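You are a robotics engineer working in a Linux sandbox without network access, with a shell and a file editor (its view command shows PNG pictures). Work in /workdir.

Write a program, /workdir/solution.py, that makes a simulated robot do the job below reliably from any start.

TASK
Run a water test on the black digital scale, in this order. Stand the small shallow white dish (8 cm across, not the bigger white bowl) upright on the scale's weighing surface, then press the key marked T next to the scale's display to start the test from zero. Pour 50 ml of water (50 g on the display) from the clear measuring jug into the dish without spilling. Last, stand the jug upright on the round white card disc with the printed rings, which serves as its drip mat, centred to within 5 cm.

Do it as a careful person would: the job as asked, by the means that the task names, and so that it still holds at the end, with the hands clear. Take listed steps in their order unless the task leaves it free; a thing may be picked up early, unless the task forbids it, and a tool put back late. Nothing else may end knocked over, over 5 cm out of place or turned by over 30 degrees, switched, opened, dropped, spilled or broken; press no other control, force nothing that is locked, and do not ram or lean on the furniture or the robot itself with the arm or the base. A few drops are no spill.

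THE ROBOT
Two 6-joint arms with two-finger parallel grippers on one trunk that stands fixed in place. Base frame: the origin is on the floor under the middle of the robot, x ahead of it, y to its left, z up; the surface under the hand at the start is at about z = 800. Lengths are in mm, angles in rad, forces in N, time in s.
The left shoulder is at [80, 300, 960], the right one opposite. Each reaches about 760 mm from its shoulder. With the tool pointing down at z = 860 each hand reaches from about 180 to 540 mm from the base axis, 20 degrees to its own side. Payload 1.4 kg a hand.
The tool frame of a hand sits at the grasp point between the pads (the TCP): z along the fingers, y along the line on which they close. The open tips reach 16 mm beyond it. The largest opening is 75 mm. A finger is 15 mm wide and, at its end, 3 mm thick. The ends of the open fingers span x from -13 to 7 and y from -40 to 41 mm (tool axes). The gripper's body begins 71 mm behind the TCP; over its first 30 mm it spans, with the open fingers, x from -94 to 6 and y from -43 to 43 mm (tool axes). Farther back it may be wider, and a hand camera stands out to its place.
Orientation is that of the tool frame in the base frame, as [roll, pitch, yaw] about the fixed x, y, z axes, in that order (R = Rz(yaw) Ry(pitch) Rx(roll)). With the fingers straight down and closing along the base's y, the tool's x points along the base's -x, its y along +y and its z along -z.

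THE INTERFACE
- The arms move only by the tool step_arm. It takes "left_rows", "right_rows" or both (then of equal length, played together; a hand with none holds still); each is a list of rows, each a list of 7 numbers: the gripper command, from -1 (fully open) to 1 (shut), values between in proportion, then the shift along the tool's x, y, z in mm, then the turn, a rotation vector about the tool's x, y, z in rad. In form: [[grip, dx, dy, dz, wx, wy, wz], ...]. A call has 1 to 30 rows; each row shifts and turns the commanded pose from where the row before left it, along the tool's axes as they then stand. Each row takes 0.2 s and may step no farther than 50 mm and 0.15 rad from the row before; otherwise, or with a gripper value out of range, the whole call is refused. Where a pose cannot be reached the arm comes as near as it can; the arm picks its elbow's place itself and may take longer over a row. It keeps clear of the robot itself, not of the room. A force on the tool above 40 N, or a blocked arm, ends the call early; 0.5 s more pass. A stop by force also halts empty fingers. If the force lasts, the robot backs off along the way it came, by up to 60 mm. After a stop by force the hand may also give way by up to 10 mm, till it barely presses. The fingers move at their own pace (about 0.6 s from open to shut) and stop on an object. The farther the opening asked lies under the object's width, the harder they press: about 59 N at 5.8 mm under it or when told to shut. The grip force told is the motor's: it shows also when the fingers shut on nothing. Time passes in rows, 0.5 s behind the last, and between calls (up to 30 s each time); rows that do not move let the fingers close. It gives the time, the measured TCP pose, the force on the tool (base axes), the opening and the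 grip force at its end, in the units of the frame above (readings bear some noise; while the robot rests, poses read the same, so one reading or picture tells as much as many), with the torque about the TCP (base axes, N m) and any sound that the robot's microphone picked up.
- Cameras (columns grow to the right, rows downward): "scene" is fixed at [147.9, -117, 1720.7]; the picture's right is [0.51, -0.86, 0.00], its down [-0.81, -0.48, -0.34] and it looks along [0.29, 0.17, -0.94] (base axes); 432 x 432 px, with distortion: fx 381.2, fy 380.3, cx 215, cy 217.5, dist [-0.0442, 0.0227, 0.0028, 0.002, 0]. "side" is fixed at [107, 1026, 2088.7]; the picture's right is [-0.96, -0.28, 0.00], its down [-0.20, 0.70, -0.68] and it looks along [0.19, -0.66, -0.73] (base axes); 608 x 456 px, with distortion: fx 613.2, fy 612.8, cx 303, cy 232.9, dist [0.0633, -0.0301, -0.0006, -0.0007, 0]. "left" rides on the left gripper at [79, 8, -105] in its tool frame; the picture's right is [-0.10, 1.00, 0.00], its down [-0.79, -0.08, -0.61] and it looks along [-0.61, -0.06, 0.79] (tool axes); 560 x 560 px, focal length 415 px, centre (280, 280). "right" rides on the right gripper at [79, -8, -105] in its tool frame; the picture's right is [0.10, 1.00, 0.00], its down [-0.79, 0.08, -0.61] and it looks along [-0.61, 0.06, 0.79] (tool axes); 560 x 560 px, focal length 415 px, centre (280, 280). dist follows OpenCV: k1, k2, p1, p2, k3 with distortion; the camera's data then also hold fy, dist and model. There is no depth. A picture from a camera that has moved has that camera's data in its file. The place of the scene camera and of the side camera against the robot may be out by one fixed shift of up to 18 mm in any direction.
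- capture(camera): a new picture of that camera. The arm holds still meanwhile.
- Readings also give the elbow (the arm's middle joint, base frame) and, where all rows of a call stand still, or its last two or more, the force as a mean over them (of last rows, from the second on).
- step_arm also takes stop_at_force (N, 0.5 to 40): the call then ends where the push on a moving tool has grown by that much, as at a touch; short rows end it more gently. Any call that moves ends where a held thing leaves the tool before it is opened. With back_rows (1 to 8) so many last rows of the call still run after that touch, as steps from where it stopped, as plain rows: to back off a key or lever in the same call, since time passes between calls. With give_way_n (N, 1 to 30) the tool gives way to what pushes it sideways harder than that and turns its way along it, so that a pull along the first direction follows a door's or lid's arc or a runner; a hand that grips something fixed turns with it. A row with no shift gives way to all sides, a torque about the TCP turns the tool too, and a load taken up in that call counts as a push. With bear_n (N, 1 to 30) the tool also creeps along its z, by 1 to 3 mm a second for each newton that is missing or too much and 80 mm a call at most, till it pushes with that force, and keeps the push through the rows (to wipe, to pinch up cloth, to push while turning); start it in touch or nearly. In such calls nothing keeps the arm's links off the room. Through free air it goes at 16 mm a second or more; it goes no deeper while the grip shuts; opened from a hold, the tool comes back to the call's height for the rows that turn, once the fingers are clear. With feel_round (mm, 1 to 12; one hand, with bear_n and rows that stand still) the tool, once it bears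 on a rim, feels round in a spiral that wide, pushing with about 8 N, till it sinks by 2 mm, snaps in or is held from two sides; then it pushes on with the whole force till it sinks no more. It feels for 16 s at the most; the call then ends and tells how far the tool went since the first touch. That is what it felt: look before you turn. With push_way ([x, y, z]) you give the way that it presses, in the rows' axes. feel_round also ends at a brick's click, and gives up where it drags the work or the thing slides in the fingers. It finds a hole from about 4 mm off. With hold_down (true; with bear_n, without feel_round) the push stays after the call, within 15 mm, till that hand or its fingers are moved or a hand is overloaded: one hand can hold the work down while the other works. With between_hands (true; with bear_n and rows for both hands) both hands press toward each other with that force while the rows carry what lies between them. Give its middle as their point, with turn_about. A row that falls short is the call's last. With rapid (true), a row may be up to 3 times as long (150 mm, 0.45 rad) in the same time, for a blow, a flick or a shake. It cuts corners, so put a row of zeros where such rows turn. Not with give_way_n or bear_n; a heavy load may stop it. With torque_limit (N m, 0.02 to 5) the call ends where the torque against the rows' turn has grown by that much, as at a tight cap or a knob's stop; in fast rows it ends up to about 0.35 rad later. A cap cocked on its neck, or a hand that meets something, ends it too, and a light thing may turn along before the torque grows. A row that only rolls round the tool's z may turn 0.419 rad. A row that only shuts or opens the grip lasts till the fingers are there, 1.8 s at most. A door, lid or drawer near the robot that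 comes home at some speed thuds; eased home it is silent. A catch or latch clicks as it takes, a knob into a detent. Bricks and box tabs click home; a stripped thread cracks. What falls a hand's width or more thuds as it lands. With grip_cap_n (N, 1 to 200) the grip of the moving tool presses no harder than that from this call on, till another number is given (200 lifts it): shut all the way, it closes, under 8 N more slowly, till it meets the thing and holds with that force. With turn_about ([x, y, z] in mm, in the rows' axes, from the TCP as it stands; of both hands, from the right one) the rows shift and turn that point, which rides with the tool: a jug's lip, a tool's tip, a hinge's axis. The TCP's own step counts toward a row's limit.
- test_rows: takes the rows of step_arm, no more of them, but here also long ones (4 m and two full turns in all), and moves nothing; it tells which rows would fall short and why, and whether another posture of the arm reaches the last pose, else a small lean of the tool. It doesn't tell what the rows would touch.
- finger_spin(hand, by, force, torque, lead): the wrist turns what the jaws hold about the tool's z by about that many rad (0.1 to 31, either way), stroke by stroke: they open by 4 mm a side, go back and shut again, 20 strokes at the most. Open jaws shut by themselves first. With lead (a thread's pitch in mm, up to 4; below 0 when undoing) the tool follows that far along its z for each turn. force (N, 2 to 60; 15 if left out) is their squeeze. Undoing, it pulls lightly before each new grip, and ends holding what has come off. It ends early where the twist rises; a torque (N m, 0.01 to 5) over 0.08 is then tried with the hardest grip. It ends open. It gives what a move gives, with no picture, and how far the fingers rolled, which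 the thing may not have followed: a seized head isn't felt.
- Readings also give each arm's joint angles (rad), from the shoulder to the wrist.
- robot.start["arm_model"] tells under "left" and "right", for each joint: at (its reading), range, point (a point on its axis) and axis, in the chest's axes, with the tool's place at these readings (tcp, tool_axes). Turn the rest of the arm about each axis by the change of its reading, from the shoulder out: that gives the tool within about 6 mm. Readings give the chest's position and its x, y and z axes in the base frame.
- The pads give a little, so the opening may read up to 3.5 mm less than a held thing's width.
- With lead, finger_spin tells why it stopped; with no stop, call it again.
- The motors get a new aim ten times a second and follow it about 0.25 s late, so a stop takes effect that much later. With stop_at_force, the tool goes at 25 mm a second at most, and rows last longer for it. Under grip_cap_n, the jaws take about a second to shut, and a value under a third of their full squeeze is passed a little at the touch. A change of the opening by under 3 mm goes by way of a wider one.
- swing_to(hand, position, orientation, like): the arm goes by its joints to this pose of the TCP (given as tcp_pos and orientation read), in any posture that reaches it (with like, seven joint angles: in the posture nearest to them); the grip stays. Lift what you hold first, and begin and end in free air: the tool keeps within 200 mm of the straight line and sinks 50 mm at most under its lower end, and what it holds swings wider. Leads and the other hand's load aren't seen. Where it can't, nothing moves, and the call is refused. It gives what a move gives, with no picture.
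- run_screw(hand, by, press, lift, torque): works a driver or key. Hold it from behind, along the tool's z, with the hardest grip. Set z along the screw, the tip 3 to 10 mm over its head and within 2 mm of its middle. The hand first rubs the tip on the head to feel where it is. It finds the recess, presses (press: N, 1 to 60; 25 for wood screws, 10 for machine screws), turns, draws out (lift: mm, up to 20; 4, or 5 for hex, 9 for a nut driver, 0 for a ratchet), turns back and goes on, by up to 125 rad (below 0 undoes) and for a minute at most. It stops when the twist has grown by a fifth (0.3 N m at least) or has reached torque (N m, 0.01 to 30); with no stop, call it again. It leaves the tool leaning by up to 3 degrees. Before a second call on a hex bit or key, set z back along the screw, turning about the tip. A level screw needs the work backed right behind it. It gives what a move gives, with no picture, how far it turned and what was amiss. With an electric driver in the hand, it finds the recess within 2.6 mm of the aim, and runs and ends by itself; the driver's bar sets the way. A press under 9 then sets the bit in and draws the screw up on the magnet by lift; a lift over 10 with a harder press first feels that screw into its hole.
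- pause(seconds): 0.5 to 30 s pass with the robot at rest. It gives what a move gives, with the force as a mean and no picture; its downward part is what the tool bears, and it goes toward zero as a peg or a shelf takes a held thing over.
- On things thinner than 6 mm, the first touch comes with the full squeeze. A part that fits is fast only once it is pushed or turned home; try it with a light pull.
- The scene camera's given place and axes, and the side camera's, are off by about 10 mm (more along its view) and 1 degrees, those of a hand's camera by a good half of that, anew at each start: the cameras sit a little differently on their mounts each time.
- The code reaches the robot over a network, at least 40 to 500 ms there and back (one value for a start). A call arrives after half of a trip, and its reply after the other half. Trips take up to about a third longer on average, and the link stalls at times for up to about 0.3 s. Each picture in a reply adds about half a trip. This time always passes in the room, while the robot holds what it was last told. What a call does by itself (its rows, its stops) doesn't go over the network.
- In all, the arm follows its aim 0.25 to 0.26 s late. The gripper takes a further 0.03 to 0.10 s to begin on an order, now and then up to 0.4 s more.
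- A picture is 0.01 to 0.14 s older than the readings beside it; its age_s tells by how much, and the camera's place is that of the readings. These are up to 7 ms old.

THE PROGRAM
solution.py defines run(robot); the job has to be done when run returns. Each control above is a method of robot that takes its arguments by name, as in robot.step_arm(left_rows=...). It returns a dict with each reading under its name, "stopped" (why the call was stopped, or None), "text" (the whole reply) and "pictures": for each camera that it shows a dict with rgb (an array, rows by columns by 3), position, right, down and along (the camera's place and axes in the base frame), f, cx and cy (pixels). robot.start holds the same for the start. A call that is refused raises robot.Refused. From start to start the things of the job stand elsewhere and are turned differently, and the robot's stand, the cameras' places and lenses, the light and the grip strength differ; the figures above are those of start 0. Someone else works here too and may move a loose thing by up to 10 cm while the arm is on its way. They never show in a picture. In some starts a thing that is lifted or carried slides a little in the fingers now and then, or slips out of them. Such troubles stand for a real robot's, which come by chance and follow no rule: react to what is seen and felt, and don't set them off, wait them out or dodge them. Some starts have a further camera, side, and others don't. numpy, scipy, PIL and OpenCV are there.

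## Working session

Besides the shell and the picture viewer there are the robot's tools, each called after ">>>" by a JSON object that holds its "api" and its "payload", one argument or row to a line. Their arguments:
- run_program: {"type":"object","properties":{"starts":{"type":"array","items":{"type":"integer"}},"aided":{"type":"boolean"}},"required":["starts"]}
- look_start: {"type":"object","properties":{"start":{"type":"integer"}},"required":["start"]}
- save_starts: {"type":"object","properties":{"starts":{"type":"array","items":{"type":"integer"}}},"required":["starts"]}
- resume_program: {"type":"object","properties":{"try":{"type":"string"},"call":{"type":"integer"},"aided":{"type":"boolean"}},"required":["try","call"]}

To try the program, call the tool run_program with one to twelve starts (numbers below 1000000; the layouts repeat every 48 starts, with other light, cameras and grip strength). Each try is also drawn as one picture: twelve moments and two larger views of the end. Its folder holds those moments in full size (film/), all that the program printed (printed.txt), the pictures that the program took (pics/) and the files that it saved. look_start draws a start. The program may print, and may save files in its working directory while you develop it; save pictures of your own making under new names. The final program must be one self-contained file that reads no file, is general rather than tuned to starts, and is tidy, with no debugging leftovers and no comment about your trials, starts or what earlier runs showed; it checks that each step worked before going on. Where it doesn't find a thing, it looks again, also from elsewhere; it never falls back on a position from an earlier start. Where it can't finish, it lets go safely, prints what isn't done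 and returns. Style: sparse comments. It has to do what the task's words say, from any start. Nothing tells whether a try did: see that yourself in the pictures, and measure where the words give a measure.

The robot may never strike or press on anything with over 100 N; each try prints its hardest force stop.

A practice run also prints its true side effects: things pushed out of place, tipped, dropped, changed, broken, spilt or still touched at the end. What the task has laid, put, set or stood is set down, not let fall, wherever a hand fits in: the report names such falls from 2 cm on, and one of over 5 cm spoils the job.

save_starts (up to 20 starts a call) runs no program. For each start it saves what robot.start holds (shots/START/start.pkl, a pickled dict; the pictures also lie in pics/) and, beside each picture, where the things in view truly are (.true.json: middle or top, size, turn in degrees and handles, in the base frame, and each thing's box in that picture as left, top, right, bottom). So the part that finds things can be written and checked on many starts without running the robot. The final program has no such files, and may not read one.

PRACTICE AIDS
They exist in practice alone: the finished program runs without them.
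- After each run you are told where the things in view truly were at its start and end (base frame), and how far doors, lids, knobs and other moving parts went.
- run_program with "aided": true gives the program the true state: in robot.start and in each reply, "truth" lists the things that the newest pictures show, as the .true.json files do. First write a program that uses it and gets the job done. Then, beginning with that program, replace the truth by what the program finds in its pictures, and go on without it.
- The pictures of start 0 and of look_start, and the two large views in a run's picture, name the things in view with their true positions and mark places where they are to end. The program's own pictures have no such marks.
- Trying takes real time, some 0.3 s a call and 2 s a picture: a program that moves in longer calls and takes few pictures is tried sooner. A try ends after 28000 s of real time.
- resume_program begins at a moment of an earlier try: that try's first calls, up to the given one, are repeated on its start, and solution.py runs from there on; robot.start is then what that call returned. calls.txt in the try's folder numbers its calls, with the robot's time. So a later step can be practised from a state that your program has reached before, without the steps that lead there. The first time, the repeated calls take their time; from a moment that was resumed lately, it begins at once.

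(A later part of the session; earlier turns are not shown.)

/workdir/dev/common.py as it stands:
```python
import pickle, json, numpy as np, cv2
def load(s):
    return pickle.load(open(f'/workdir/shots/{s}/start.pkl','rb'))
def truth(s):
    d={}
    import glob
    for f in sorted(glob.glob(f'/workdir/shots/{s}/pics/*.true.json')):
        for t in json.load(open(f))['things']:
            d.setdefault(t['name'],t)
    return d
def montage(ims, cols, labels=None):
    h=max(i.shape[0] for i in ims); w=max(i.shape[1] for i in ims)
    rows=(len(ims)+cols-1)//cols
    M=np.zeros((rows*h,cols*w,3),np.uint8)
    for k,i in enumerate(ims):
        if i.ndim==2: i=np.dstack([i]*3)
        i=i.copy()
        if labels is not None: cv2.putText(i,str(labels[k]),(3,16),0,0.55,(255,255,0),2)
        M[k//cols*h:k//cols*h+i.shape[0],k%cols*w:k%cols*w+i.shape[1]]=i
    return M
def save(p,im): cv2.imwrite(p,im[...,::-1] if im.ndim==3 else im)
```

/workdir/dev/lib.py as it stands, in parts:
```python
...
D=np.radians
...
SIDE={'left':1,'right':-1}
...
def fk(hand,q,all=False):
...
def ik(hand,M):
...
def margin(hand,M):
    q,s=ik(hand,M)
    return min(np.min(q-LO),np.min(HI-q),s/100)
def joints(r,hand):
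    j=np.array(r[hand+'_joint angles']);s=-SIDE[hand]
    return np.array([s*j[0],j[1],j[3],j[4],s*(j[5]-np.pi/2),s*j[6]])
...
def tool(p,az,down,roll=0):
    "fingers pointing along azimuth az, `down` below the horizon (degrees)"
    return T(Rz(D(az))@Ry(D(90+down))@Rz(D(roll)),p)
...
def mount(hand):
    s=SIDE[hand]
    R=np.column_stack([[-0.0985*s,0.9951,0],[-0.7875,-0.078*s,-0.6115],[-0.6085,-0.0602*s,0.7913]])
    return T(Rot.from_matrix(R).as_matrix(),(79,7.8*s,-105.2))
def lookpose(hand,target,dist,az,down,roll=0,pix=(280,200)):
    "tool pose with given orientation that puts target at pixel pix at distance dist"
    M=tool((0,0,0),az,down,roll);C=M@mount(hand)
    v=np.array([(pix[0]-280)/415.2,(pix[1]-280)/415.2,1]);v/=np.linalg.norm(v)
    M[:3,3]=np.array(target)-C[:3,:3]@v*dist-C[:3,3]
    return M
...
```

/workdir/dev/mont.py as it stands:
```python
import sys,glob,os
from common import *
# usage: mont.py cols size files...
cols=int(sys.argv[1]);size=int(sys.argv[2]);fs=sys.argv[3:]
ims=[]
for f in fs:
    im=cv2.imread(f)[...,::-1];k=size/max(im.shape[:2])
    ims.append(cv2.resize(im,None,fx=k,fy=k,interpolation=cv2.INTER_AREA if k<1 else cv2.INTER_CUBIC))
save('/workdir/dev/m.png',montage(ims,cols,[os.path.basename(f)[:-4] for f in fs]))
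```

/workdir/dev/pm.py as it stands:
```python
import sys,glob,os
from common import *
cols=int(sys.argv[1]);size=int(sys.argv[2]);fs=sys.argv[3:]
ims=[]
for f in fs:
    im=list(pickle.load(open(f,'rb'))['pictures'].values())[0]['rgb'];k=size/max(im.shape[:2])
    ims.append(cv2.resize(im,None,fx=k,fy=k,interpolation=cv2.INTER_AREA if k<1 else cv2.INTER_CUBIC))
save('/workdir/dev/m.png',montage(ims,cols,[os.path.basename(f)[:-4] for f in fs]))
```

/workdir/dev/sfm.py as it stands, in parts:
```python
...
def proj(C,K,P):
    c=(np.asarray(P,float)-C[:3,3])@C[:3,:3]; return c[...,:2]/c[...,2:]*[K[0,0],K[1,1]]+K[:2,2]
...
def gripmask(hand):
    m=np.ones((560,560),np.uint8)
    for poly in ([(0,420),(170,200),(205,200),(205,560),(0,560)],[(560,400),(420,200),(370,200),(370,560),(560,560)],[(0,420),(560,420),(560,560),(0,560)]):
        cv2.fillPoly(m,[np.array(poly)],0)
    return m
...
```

>>> {"api": "resume_program", "payload": {
  "try": "012_start0",
  "call": 70,
  "aided": true
}}

```text
start 0: the program ran to its end; ended at 149 s after 75 calls; force stops 0; side effects: jug tipped; jug is still touched; picture: runs/014_start0/film.png
truly, at the start (base frame, mm): dip dish middle [378.0, 207.0, 815.0], turned 29.0 degrees; kitchen scale pan top [658.0, 40.0, 818.0], turned -90.0 degrees; kitchen scale tare button middle [554.0, -15.0, 819.0], slid to -0.0 (shut 0.0, open 2.0); measuring jug middle [438.0, -217.0, 872.0], turned -68.0 degrees; braiding disc middle [618.0, -185.0, 801.0], turned 141.0 degrees; spray bottle middle [405.0, 525.0, 935.0], turned -180.0 degrees; gift box lid middle [645.0, 255.0, 824.0], turned -86.0 degrees; gift box middle [645.0, 255.0, 815.0], turned -86.0 degrees; sponge middle [515.0, 525.0, 816.0]; spray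 bottle trigger middle [442.0, 525.0, 1025.0], turned to -0.0 degrees (shut 0.0, open 20.0); silver bangle middle [645.0, 430.0, 804.0], turned -90.0 degrees; steel bench block middle [645.0, -570.0, 810.0], turned -85.0 degrees; eye pin middle [793.0, -204.0, 801.0], turned -87.0 degrees; bead bowl middle [795.0, -410.0, 826.0], turned -90.0 degrees; resin pendant middle [713.0, 373.0, 803.0], turned -30.0 degrees; eye pin bag middle [818.0, -208.0, 801.0], turned -90.0 degrees
truly, at the end (base frame, mm): dip dish middle [651.0, 32.0, 833.0], turned 3.0 degrees; kitchen scale pan top [658.0, 40.0, 818.0], turned -90.0 degrees; kitchen scale tare button middle [554.0, -15.0, 819.0], slid to -0.0 (shut 0.0, open 2.0); measuring jug middle [649.0, -71.0, 901.0], turned -85.0 degrees; braiding disc middle [618.0, -185.0, 801.0], turned 141.0 degrees; kitchen scale middle [640.0, 40.0, 809.0], turned -90.0 degrees; crimp bead packet middle [795.0, -146.0, 802.0], turned -90.0 degrees; crimp tube packet middle [803.0, -68.0, 804.0], turned -90.0 degrees; eye pin bag middle [818.0, -208.0, 801.0], turned -90.0 degrees; head pin bag middle [831.0, 5.0, 803.0], turned -90.0 degrees; cord hank middle [857.0, -199.0, 807.0], turned -90.0 degrees; dark bracelet seventh link middle [868.0, -107.0, 801.0], turned to -0.0 degrees (shut 0.0, open 100.0); dark charm bracelet middle [872.0, -92.0, 803.0], turned -90.0 degrees; green zip bag middle [862.0, -209.0, 807.0], turned -90.0 degrees; gift box lid middle [645.0, 255.0, 824.0], turned -86.0 degrees; dark bracelet fifth link middle [876.0, -75.0, 803.0], turned to -0.0 degrees (shut 0.0, open 100.0)
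truly, parts that move: kitchen scale tare button slides from 0 (shut) to 2 (open) mm: -0 at the start, -0 to -0 on the way, -0 at the end; spray bottle trigger turns from 0 (shut) to 20 (open) degrees: -0 at the start, -0 to -0 on the way, -0 at the end; dark bracelet last link turns from 0 (shut) to 100 (open) degrees: -0 at the start, -0 to -0 on the way, -0 at the end; dark bracelet fifth link turns from 0 (shut) to 100 (open) degrees: -0 at the start, -0 to -0 on the way, -0 at the end; dark bracelet fourth link turns from 0 (shut) to 100 (open) degrees: -0 at the start, -0 to -0 on the way, -0 at the end; dark bracelet seventh link turns from 0 (shut) to 100 (open) degrees: -0 at the start, -0 to -0 on the way, -0 at the end
```

```bash
cd /workdir/dev; cat ../runs/014_start0/log.txt | cut -c1-200; python pm.py 4 480 $(ls ../runs/014_start0/e*.pkl | sed -n '8p;10p;12p;14p;16p;18p;22p;26p')
```

```text
44 t 97.6 err [ 0.6 -0.   0.8 -0.3  0.1  0. ] dq [-0.   0.1 -0.3  0.2 -0.  -0.3] q [ 28.  41.  87. -26.  37. -37.] gap 9.6 58.8
   pred [651. -72. 915.] -90 44.3 true ([651.0, -78.0, 911.0], -88.0, 47, [797.0, 1025.0], {})
46.5 99.1 0 [648.5  38.8 899.3] 46.46 ([650.0, -79.0, 906.0], -87.0, 50)
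47.0 100.3 0 [649.   39.3 897.5] 47.27 ([650.0, -78.0, 906.0], -87.0, 50)
47.5 101.6 0 [649.   39.4 897.4] 47.27 ([650.0, -78.0, 906.0], -87.0, 50)
48.0 102.7 0 [650.2  40.  897.9] 48.06 ([651.0, -77.0, 909.0], -88.0, 51)
48.5 104.0 0 [650.4  39.3 897.7] 48.41 ([651.0, -78.0, 909.0], -87.0, 51)
49.0 105.3 0 [650.8  38.7 898.4] 48.92 ([651.0, -78.0, 910.0], -88.0, 52)
49.5 106.6 0 [649.5  38.7 896.6] 49.85 ([651.0, -78.0, 911.0], -87.0, 53)
50.0 107.8 0 [651.3  39.1 900.2] 49.79 ([652.0, -78.0, 914.0], -88.0, 53)
50.5 109.0 3 [652.3  40.  901. ] 50.24 ([653.0, -77.0, 916.0], -88.0, 53)
50.5 110.5 6
50.5 112.0 8
50.5 113.5 10
50.5 114.9 11
50.5 116.4 12
50.5 117.9 14
50.5 119.4 14
50.5 120.9 15
50.5 122.3 16
50.5 123.9 16
50.5 125.3 16
50.5 126.8 17
50.5 128.2 17
50.5 129.7 17
50.5 131.2 17
50.5 132.6 17
50.5 134.1 17
50.5 135.6 17
50.5 137.1 17
50.5 138.6 17
50.5 140.0 17
50.5 141.6 17
back 144.3 17
back 145.8 17
back 147.3 17
back 148.8 17
```

View /workdir/dev/m.png

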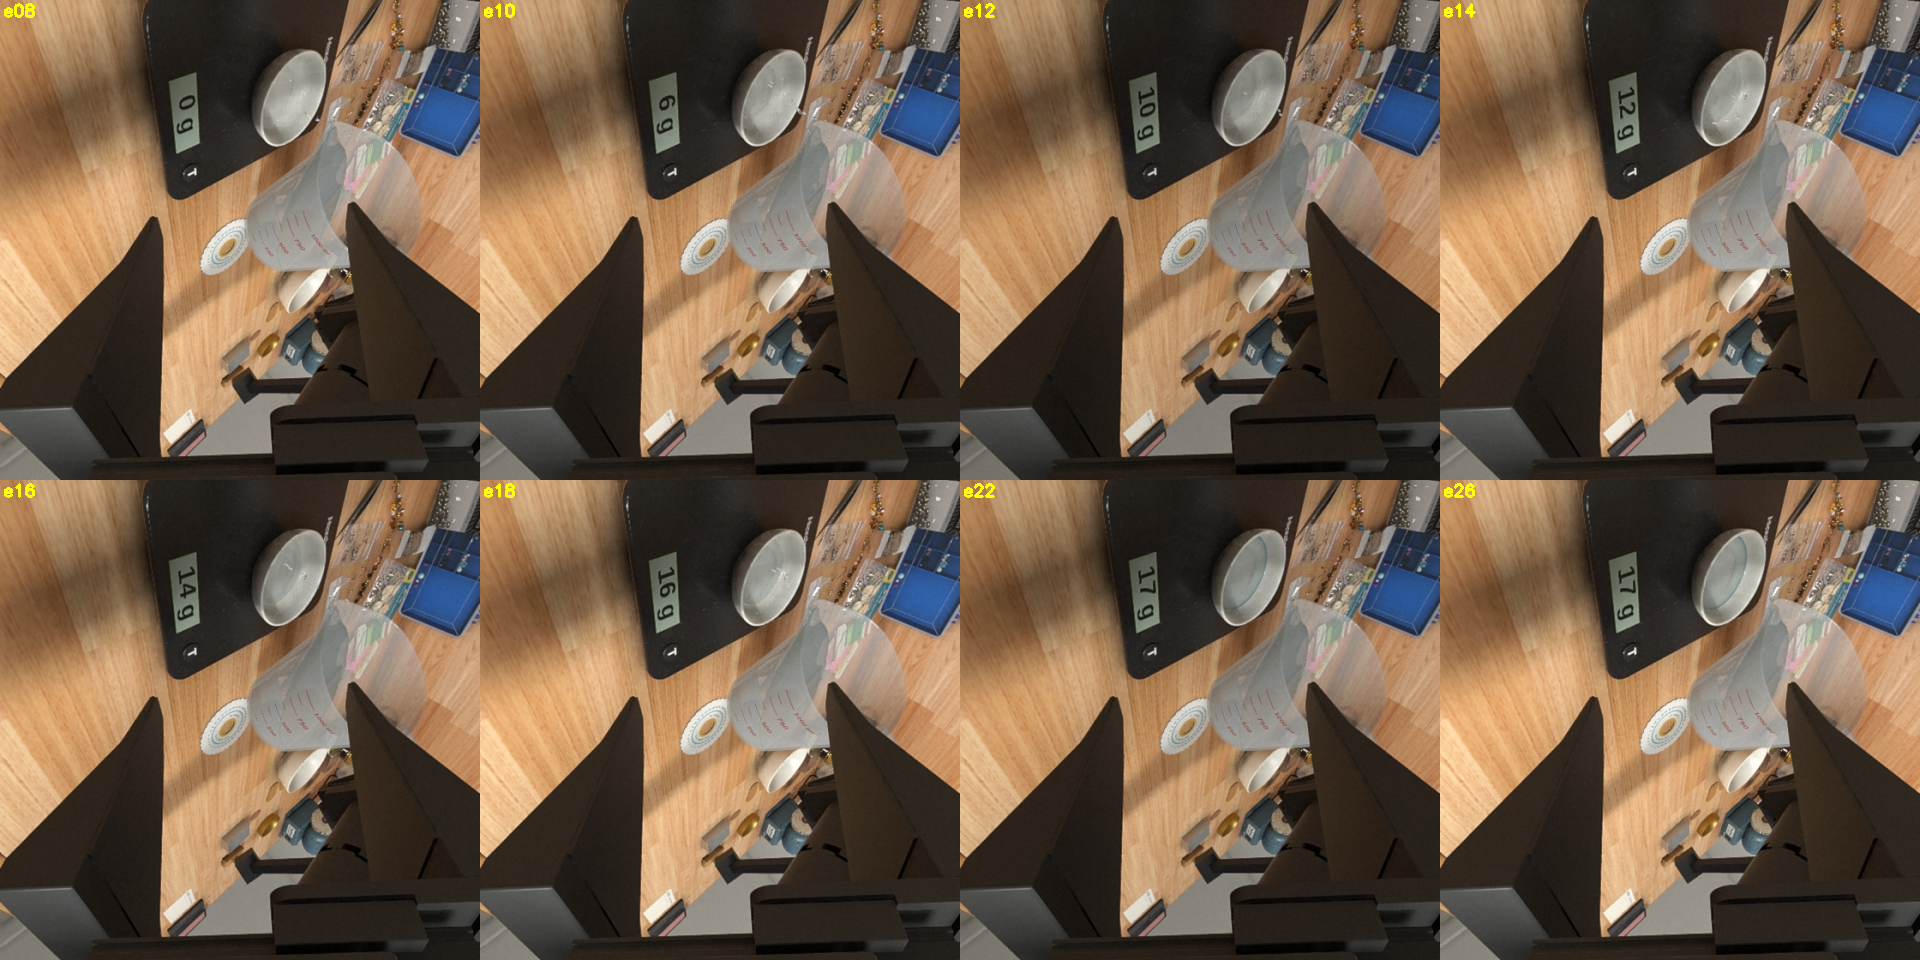

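```bash
cd /workdir/dev; python - <<'E'
from common import *
import collections
rel=collections.defaultdict(list)
for s in range(48):
    t=truth(s)
    if 'kitchen scale pan' not in t: continue
    k=[k for k in('top','middle','centre') if k in t['kitchen scale pan']][0]
    p=np.array(t['kitchen scale pan'][k])
    for n,v in t.items():
        c=v.get('centre') or v.get('middle') or v.get('top')
        rel[n].append((*(np.array(c)-[p[0],p[1],0]),*(v.get('size') or [0,0,0])[:3]))
for n,v in rel.items():
    v=np.array(v,float);m=np.median(v,0)
    if m[2]>812: print(f'{n:32s}',len(v),m.round(),v[:,:2].std(0).round())
E
python mont.py 4 480 $(for s in 1 5 9 12 17 23 30 39; do ls ../shots/$s/pics/*scene.png; done)
```

```text
dip dish                         48 [-204.  202.  815.   85.   83.   30.] [45. 55.]
kitchen scale pan                48 [  0.   0. 818. 146. 140.] [0. 0.]
kitchen scale tare button        48 [-104.  -55.  819.    0.    0.    0.] [0. 0.]
measuring jug                    48 [-216. -266.  872.  173.  120.  145.] [53. 68.]
spray bottle                     45 [-253.  485.  935.  111.   58.  270.] [0. 0.]
gift box lid                     39 [-13. 215. 824.  82.  82.  15.] [0. 0.]
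gift box                         38 [-13. 215. 815.  76.  76.  30.] [0. 0.]
sponge                           44 [-143.  485.  816.    0.    0.    0.] [0. 0.]
spray bottle trigger             35 [-216.  485. 1025.    0.    0.    0.] [0. 0.]
bead bowl                        14 [ 137. -450.  826.  120.  117.   51.] [0. 0.]
rubber stamp                     8 [ -18. -720.  839.   62.   32.   78.] [0. 0.]
```

View /workdir/dev/m.png

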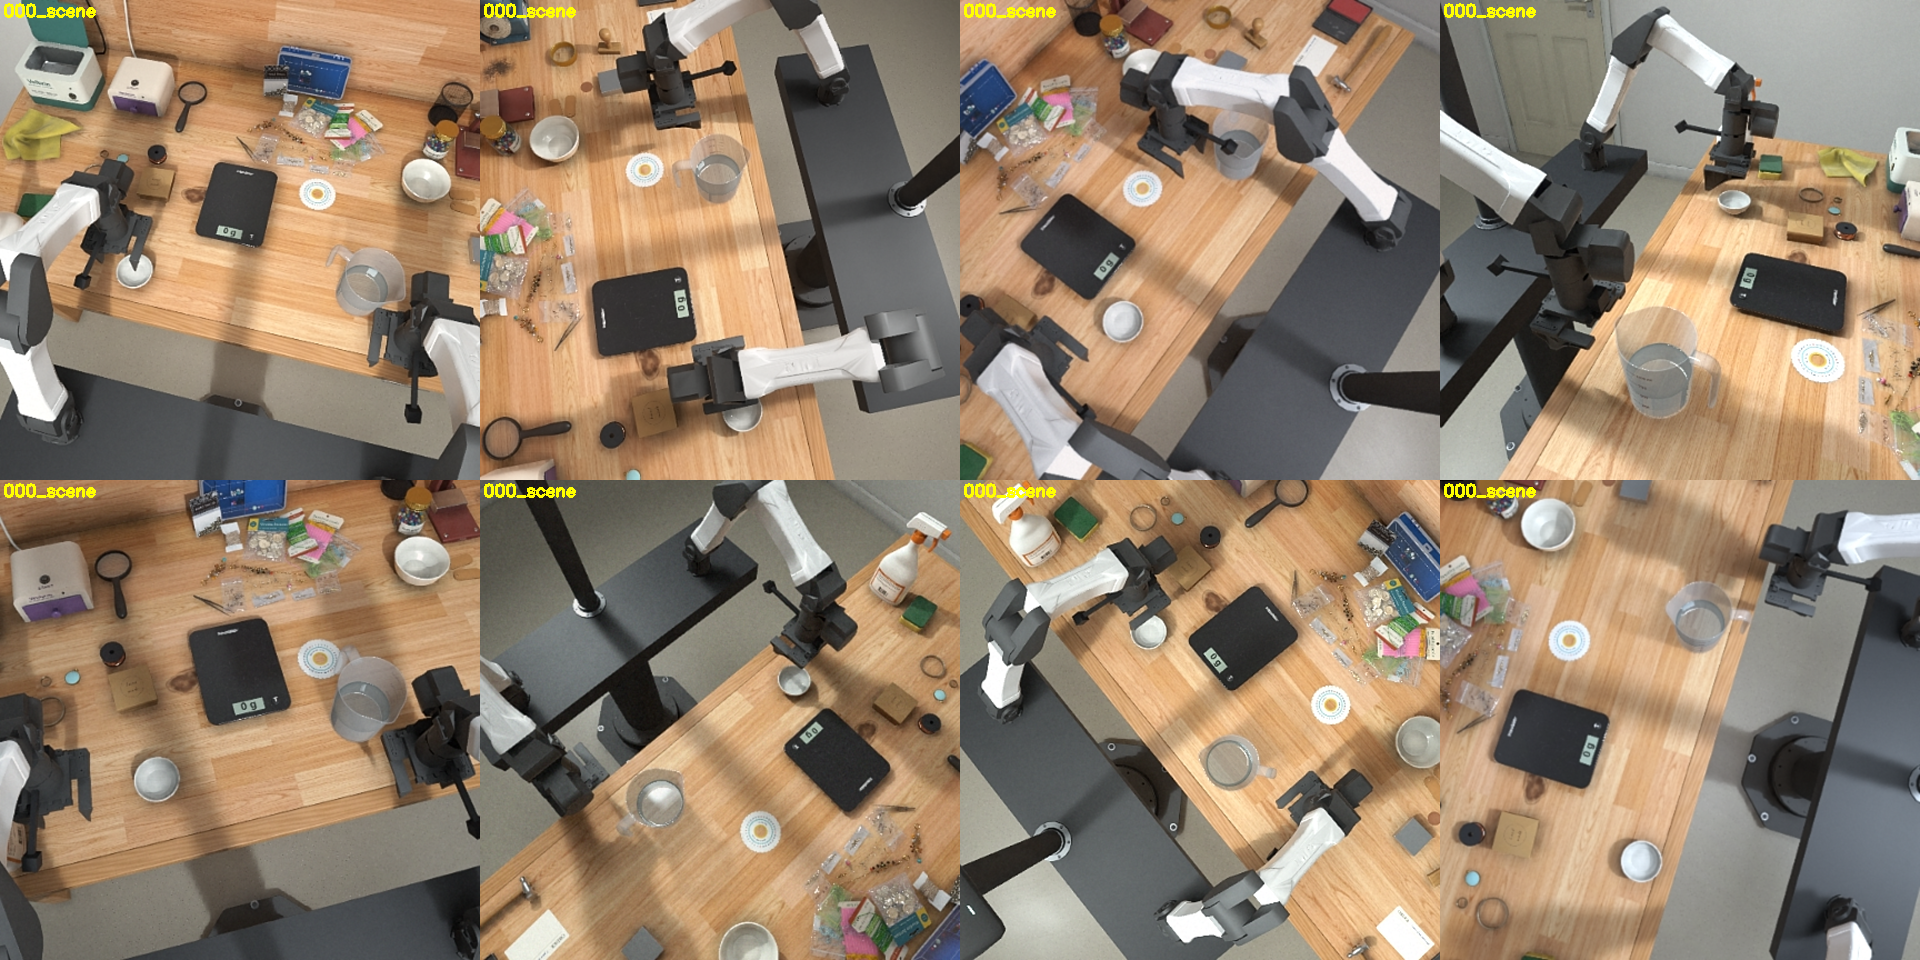

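```bash
cd /workdir/dev; python - <<'E'
from common import *
from lib import *
for s in range(48):
    r=load(s);t=truth(s);c=lambda n:(t[n].get('centre') or t[n].get('top'))[:2] if n in t else None
    p=r['pictures']['scene']
    print(s,'L',np.round(r['left_tcp_pos']).astype(int),'R',np.round(r['right_tcp_pos']).astype(int),'pan',np.int_(c('kitchen scale pan')),'dish',np.int_(c('dip dish')),'jug',np.int_(c('measuring jug')),int(t['measuring jug']['yaw']),'disc',np.int_(c('braiding disc')),np.degrees(joints(r,'left'))[[0,5]].round(),np.degrees(joints(r,'right'))[[0,5]].round(),'side' in r['pictures'])
print(p.keys());print(r.keys())
E
cat reach2.py
```

```text
0 L [397 300 884] R [ 498 -299  878] pan [658  40] dish [378 207] jug [ 438 -217] -68 disc [ 618 -185] [0. 0.] [ 0. -0.] True
1 L [398 303 885] R [ 306 -300  884] pan [658  90] dish [405 281] jug [ 479 -221] 59 disc [ 719 -103] [0. 0.] [-0. -0.] True
2 L [239 498 986] R [ 394 -300  885] pan [608  90] dish [471 299] jug [363 -81] 126 disc [ 582 -212] [41. 41.] [ 0. -0.] True
3 L [398 299 885] R [ 398 -303  884] pan [608  40] dish [462 248] jug [ 356 -132] -98 disc [ 496 -250] [-0.  0.] [-0. -0.] True
4 L [397 299 885] R [ 397 -303  885] pan [658  40] dish [442 139] jug [ 415 -113] 113 disc [ 622 -121] [-0.  0.] [-0. -0.] True
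5 L [396 301 885] R [ 398 -298  884] pan [608 140] dish [414 382] jug [ 387 -136] -2 disc [ 543 -207] [0. 0.] [ 0. -0.] True
6 L [396 300 887] R [ 307 -303  884] pan [658  40] dish [427 280] jug [ 559 -350] -19 disc [ 721 -276] [-0.  0.] [-0. -0.] True
7 L [398 303 885] R [ 306 -302  884] pan [708 -10] dish [519 234] jug [ 500 -213] 159 disc [ 755 -266] [0. 0.] [-0. -0.] True
8 L [398 299 885] R [ 306 -302  884] pan [608  90] dish [460 309] jug [ 486 -174] -88 disc [ 614 -281] [-0.  0.] [-0. -0.] True
9 L [398 299 885] R [ 485 -197  878] pan [608  90] dish [396 162] jug [ 432 -307] -50 disc [ 563 -108] [-0.  0.] [12. 12.] True
10 L [396 301 887] R [ 307 -302  885] pan [658  40] dish [456 262] jug [ 514 -364] -118 disc [ 698 -135] [0. 0.] [-0. -0.] True
11 L [399 301 885] R [ 398 -301  884] pan [608  90] dish [388 248] jug [ 435 -162] -136 disc [ 644 -118] [0. 0.] [ 0. -0.] True
12 L [398 300 885] R [ 296 -245  884] pan [658  40] dish [459 302] jug [ 484 -260] -8 disc [ 713 -109] [-0.  0.] [11. 11.] True
13 L [252 483 885] R [ 400 -301  885] pan [708  90] dish [464 293] jug [ 579 -193] 82 disc [ 705 -295] [37. 37.] [-0. -0.] True
14 L [397 302 886] R [ 303 -300  885] pan [658  40] dish [437 245] jug [ 483 -187] 102 disc [ 675 -121] [0. 0.] [-0. -0.] True
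15 L [224 507 889] R [ 497 -299  873] pan [658 140] dish [445 392] jug [ 421 -184] 52 disc [ 649 -150] [45. 44.] [ 0. -0.] True
16 L [219 511 887] R [ 306 -300  884] pan [658 140] dish [521 403] jug [ 500 -166] -89 disc [661 -62] [46. 45.] [ 0. -0.] True
17 L [398 300 885] R [ 306 -302  884] pan [658 -60] dish [448 141] jug [ 500 -258] 6 disc [ 631 -233] [-0.  0.] [-0. -0.] True
18 L [396 301 897] R [ 417 -299  902] pan [708 -10] dish [448 159] jug [ 451 -235] 75 disc [ 617 -164] [0. 0.] [-0.  0.] True
19 L [397 300 888] R [ 499 -300  887] pan [608  40] dish [487 257] jug [ 348 -255] 168 disc [ 632 -150] [-0.  0.] [-0. -0.] True
20 L [398 303 885] R [ 499 -298  891] pan [658  40] dish [505 267] jug [ 433 -334] 80 disc [ 662 -238] [0. 0.] [ 0. -0.] True
21 L [394 300 892] R [ 306 -300  885] pan [658  40] dish [388 196] jug [ 501 -298] -21 disc [ 692 -218] [0. 0.] [ 0. -0.] True
22 L [248 487 883] R [ 378 -408  885] pan [708  90] dish [518 328] jug [ 455 -217] 58 disc [ 715 -250] [39. 39.] [-17. -16.] True
23 L [398 298 886] R [ 307 -303  885] pan [708 190] dish [477 258] jug [ 494 -212] -90 disc [689 -67] [-0.  0.] [-0. -0.] True
24 L [398 300 887] R [ 398 -299  886] pan [658  40] dish [479 224] jug [ 374 -165] 147 disc [ 700 -144] [-0.  0.] [ 0. -0.] True
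25 L [394 301 889] R [ 484 -196  878] pan [658  90] dish [477 291] jug [ 440 -305] -27 disc [ 644 -197] [-0.  0.] [12. 13.] True
26 L [397 299 887] R [ 398 -303  886] pan [658  40] dish [381 201] jug [ 450 -161] 46 disc [ 624 -144] [-0.  0.] [-0. -0.] True
27 L [397 300 884] R [ 399 -298  884] pan [558  90] dish [382 256] jug [ 307 -162] -68 disc [ 569 -202] [0. 0.] [ 0. -0.] True
28 L [400 299 888] R [ 499 -302  888] pan [658  40] dish [392 215] jug [ 409 -244] 93 disc [ 688 -152] [-0.  0.] [-0. -0.] True
29 L [397 302 885] R [ 498 -301  885] pan [658  40] dish [433 126] jug [ 391 -309] -112 disc [ 664 -215] [0. 0.] [-0.  0.] True
30 L [399 299 886] R [ 399 -300  885] pan [608  90] dish [424 242] jug [ 381 -129] -54 disc [ 650 -165] [-0.  0.] [-0. -0.] True
31 L [242 497 895] R [ 399 -300  885] pan [658  90] dish [504 344] jug [ 488 -116] -103 disc [ 691 -223] [41. 41.] [-0. -0.] True
32 L [398 299 884] R [ 301 -244  884] pan [658  40] dish [407 242] jug [ 462 -330] -156 disc [ 607 -180] [-0.  0.] [11. 11.] True
33 L [225 505 884] R [ 396 -299  885] pan [608 140] dish [490 344] jug [381 -92] -62 disc [ 530 -214] [44. 44.] [ 0. -0.] True
34 L [399 299 888] R [ 400 -300  886] pan [658  40] dish [459 309] jug [ 410 -161] 32 disc [ 595 -328] [-0.  0.] [ 0. -0.] True
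35 L [398 302 886] R [ 307 -302  885] pan [658  40] dish [438 282] jug [ 477 -268] 117 disc [ 588 -258] [0. 0.] [-0. -0.] True
36 L [398 297 886] R [ 306 -302  884] pan [608  40] dish [455 292] jug [ 472 -183] -93 disc [ 658 -218] [-0.  0.] [-0. -0.] True
37 L [400 298 885] R [ 397 -303  884] pan [658  90] dish [405 198] jug [ 574 -266] 118 disc [629 -62] [-0.  0.] [-0. -0.] True
38 L [246 491 885] R [ 307 -301  885] pan [658  90] dish [527 301] jug [ 521 -178] 56 disc [ 723 -172] [40. 39.] [ 0. -0.] True
39 L [288 571 887] R [ 303 -302  884] pan [758 140] dish [476 328] jug [ 492 -189] -167 disc [777 -80] [45. 45.] [-0. -0.] True
40 L [398 303 885] R [ 497 -304  882] pan [608  40] dish [397  88] jug [ 372 -176] 132 disc [ 616 -232] [0. 0.] [-0. -0.] True
41 L [399 301 886] R [ 399 -301  886] pan [608  90] dish [385 265] jug [ 500 -152] 88 disc [ 640 -197] [0. 0.] [ 0. -0.] True
42 L [397 297 885] R [ 306 -299  884] pan [608 140] dish [364 234] jug [ 487 -167] 78 disc [ 589 -197] [-0.  0.] [ 0. -0.] True
43 L [397 301 886] R [ 398 -300  886] pan [608  90] dish [495 268] jug [ 357 -175] -171 disc [ 546 -165] [-0.  0.] [-0. -0.] True
44 L [252 478 980] R [ 307 -300  884] pan [658  40] dish [471 298] jug [ 519 -203] -173 disc [ 664 -262] [37. 37.] [ 0. -0.] True
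45 L [396 299 885] R [ 397 -300  884] pan [608 140] dish [423 290] jug [ 347 -139] -157 disc [ 561 -131] [-0.  0.] [ 0. -0.] True
46 L [398 303 885] R [ 497 -300  883] pan [658 -60] dish [451 176] jug [ 400 -222] 24 disc [ 681 -254] [0. 0.] [ 0. -0.] True
47 L [393 300 889] R [ 378 -408  885] pan [708 -10] dish [539 182] jug [ 425 -244] -158 disc [ 725 -261] [0. 0.] [-17. -16.] True
dict_keys(['position', 'right', 'down', 'along', 'f', 'cx', 'cy', 'fy', 'dist', 'model', 'age_s', 'rgb'])
dict_keys(['stopped', 'text', 'clock', 'left_tcp_pos', 'left_orientation', 'left_force', 'left_ft_torque', 'left_finger_gap', 'left_grasp_force', 'left_joint angles', 'left_elbow', 'right_tcp_pos', 'right_orientation', 'right_force', 'right_ft_torque', 'right_finger_gap', 'right_grasp_force', 'right_joint angles', 'right_elbow', 'chest position', 'chest axes', 'pictures', 'arm_model'])
from lib import *
def upper(z): return -9-(17-z)*0.92
for p in(5,10,15,20,25):
  for dep in (0,6):
    # highest TCP height that keeps the finger's slanted edge 4 mm under the top bar (z=127) at the bar's near face
    pts=np.array([[upper(z),0,z,1] for z in np.arange(-40,17,.5)])
    P=pts@tool((93,-dep,0),90,p,0).T;k=P[:,1]>-10;h=127-4-P[k,2].max()
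    g=tool((93,-dep,h),90,p,0)
    cam=min((g@[x,0,z,1])[2] for x,z in((95,-113),(82,-100),(80,-128)))
    out=[]
    for tilts in((58,50,44),):
        best=(0,0)
        for az in range(20,110,5):
            for d in range(850,500,-5):
                if d<=best[0]: break
                if all(margin('right',jugpose((60+d,-300,897),az,t)@g)>0.05 for t in tilts): best=(d,az);break
        out.append(best)
    b2=(0,0)
    for az in range(20,110,5):
        for d in range(900,500,-5):
            if d<=b2[0]: break
            if all(margin('right',T(Rz(D(az+180)),(60+d,-300,z))@g)>0.05 for z in(800,840)): b2=(d,az);break
    print(p,dep,'h',round(h),'cam clear',round(cam),out,'stand',b2,np.degrees(ik('right',jugpose((60+best[0],-300,897),best[1],54)@g)[0]).round())
```

```bash
cd /workdir/dev; cat > surv.py <<'E'
from lib import *
from common import *
from sfm import gripmask,proj
K=np.array([[415.2,0,280],[0,415.2,280],[0,0,1]])
for r in(150,200,246,300,340,440):
    out=[]
    for z in(885,920,950,1000,1050,1100,1150):
        d=[d for d in range(90,0,-1) if margin('right',tool((60+r,-300,z),0,d))>0.03];out.append(d[0] if d else None)
    print(r,out)
for q in((-30,-50,115,75,0,0),(-30,-45,105,70,0,0),(-30,-60,120,60,0,0)):
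    F=fk('right',D(q),True);print(q,[f[:3,3].round() for f in F[2:]],(F[-1]@mount('right'))[:3,3].round())
def look(hand,t,dist,az,down,roll):
    s=SIDE[hand];return lookpose(hand,(t[0],t[1]*s,800),dist,az*s,down,roll*s,(280,130))
S=[((430,260),400,0,62,0),((560,280),430,-5,58,-25),((680,150),470,-35,55,10),((560,0),440,-60,55,-20),((440,90),400,-25,62,65),((560,120),400,0,60,100),((480,260),400,-30,58,-85)]
X,Y=np.meshgrid(np.arange(850,250,-4),np.arange(520,-520,-4),indexing='ij');P=np.dstack([X,Y,X*0+800]);cov=np.zeros(X.shape)
for h in('left','right'):
  for s in S:
    M=look(h,*s);C=M@mount(h)
    if h=='left': print(s,M[:3,3].round(),C[:3,3].round(),np.degrees(ik(h,M)[0]).round(),round(margin(h,M),2))
    uv=proj(C,K,P).astype(np.float32);cov+=cv2.remap(gripmask(h),uv[...,0],uv[...,1],0)*((P-C[:3,3])@C[:3,2]>0)
save('m.png',cv2.resize(cv2.applyColorMap(np.uint8(cov*25),cv2.COLORMAP_JET)[...,::-1]*(cov>0)[...,None],None,fx=3,fy=3,interpolation=0))
E
python surv.py
```

```text
150 [90, 90, 90, 90, 77, 63, 51]
200 [90, 90, 90, 90, 82, 69, 57]
246 [90, 90, 90, 90, 83, 71, 60]
300 [90, 90, 90, 90, 82, 71, 61]
340 [90, 90, 90, 90, 80, 70, 60]
440 [90, 89, 85, 78, 70, 62, 53]
(-30, -50, 115, 75, 0, 0) [array([ -98., -209., 1130.]), array([  73., -307., 1288.]), array([ 114., -331., 1231.]), array([ 114., -331., 1231.]), array([ 177., -368., 1075.])] [  62. -310. 1105.]
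(-30, -45, 105, 70, 0, 0) [array([ -84., -217., 1147.]), array([  73., -308., 1321.]), array([ 123., -336., 1274.]), array([ 123., -336., 1274.]), array([ 208., -386., 1133.])] [  91. -327. 1140.]
(-30, -60, 120, 60, 0, 0) [array([-121., -196., 1092.]), array([  37., -287., 1266.]), array([  93., -319., 1229.]), array([  93., -319., 1229.]), array([ 198., -380., 1108.])] [  81. -321. 1092.]
((430, 260), 400, 0, 62, 0) [ 263.  264. 1023.] [ 144.  272. 1079.] [-12. -30. 118.  64.  -6. -11.] 0.42
((560, 280), 430, -5, 58, -25) [ 356.  280. 1032.] [ 235.  265. 1081.] [  1. -14. 109.  54.   3. -20.] 0.6
((680, 150), 470, -35, 55, 10) [ 488.  306. 1045.] [ 399.  394. 1087.] [ 5. 17. 74. 61. 22. 45.] 0.46
((560, 0), 440, -60, 55, -20) [ 436.  187. 1026.] [ 357.  284. 1068.] [-8. 14. 81. 61. 27. 26.] 0.46
((440, 90), 400, -25, 62, 65) [ 329.  187. 1037.] [ 294.  285. 1117.] [-32. -16. 110.  58.  -3.  59.] 0.52
((560, 120), 400, 0, 60, 100) [ 432.  161. 1044.] [ 398.  238. 1146.] [-33.   7.  90.  57. -16.  71.] 0.54
((480, 260), 400, -30, 58, -85) [ 326.  300. 1029.] [ 228.  266. 1111.] [ 20. -15. 113.  61.  24. -39.] 0.48
```

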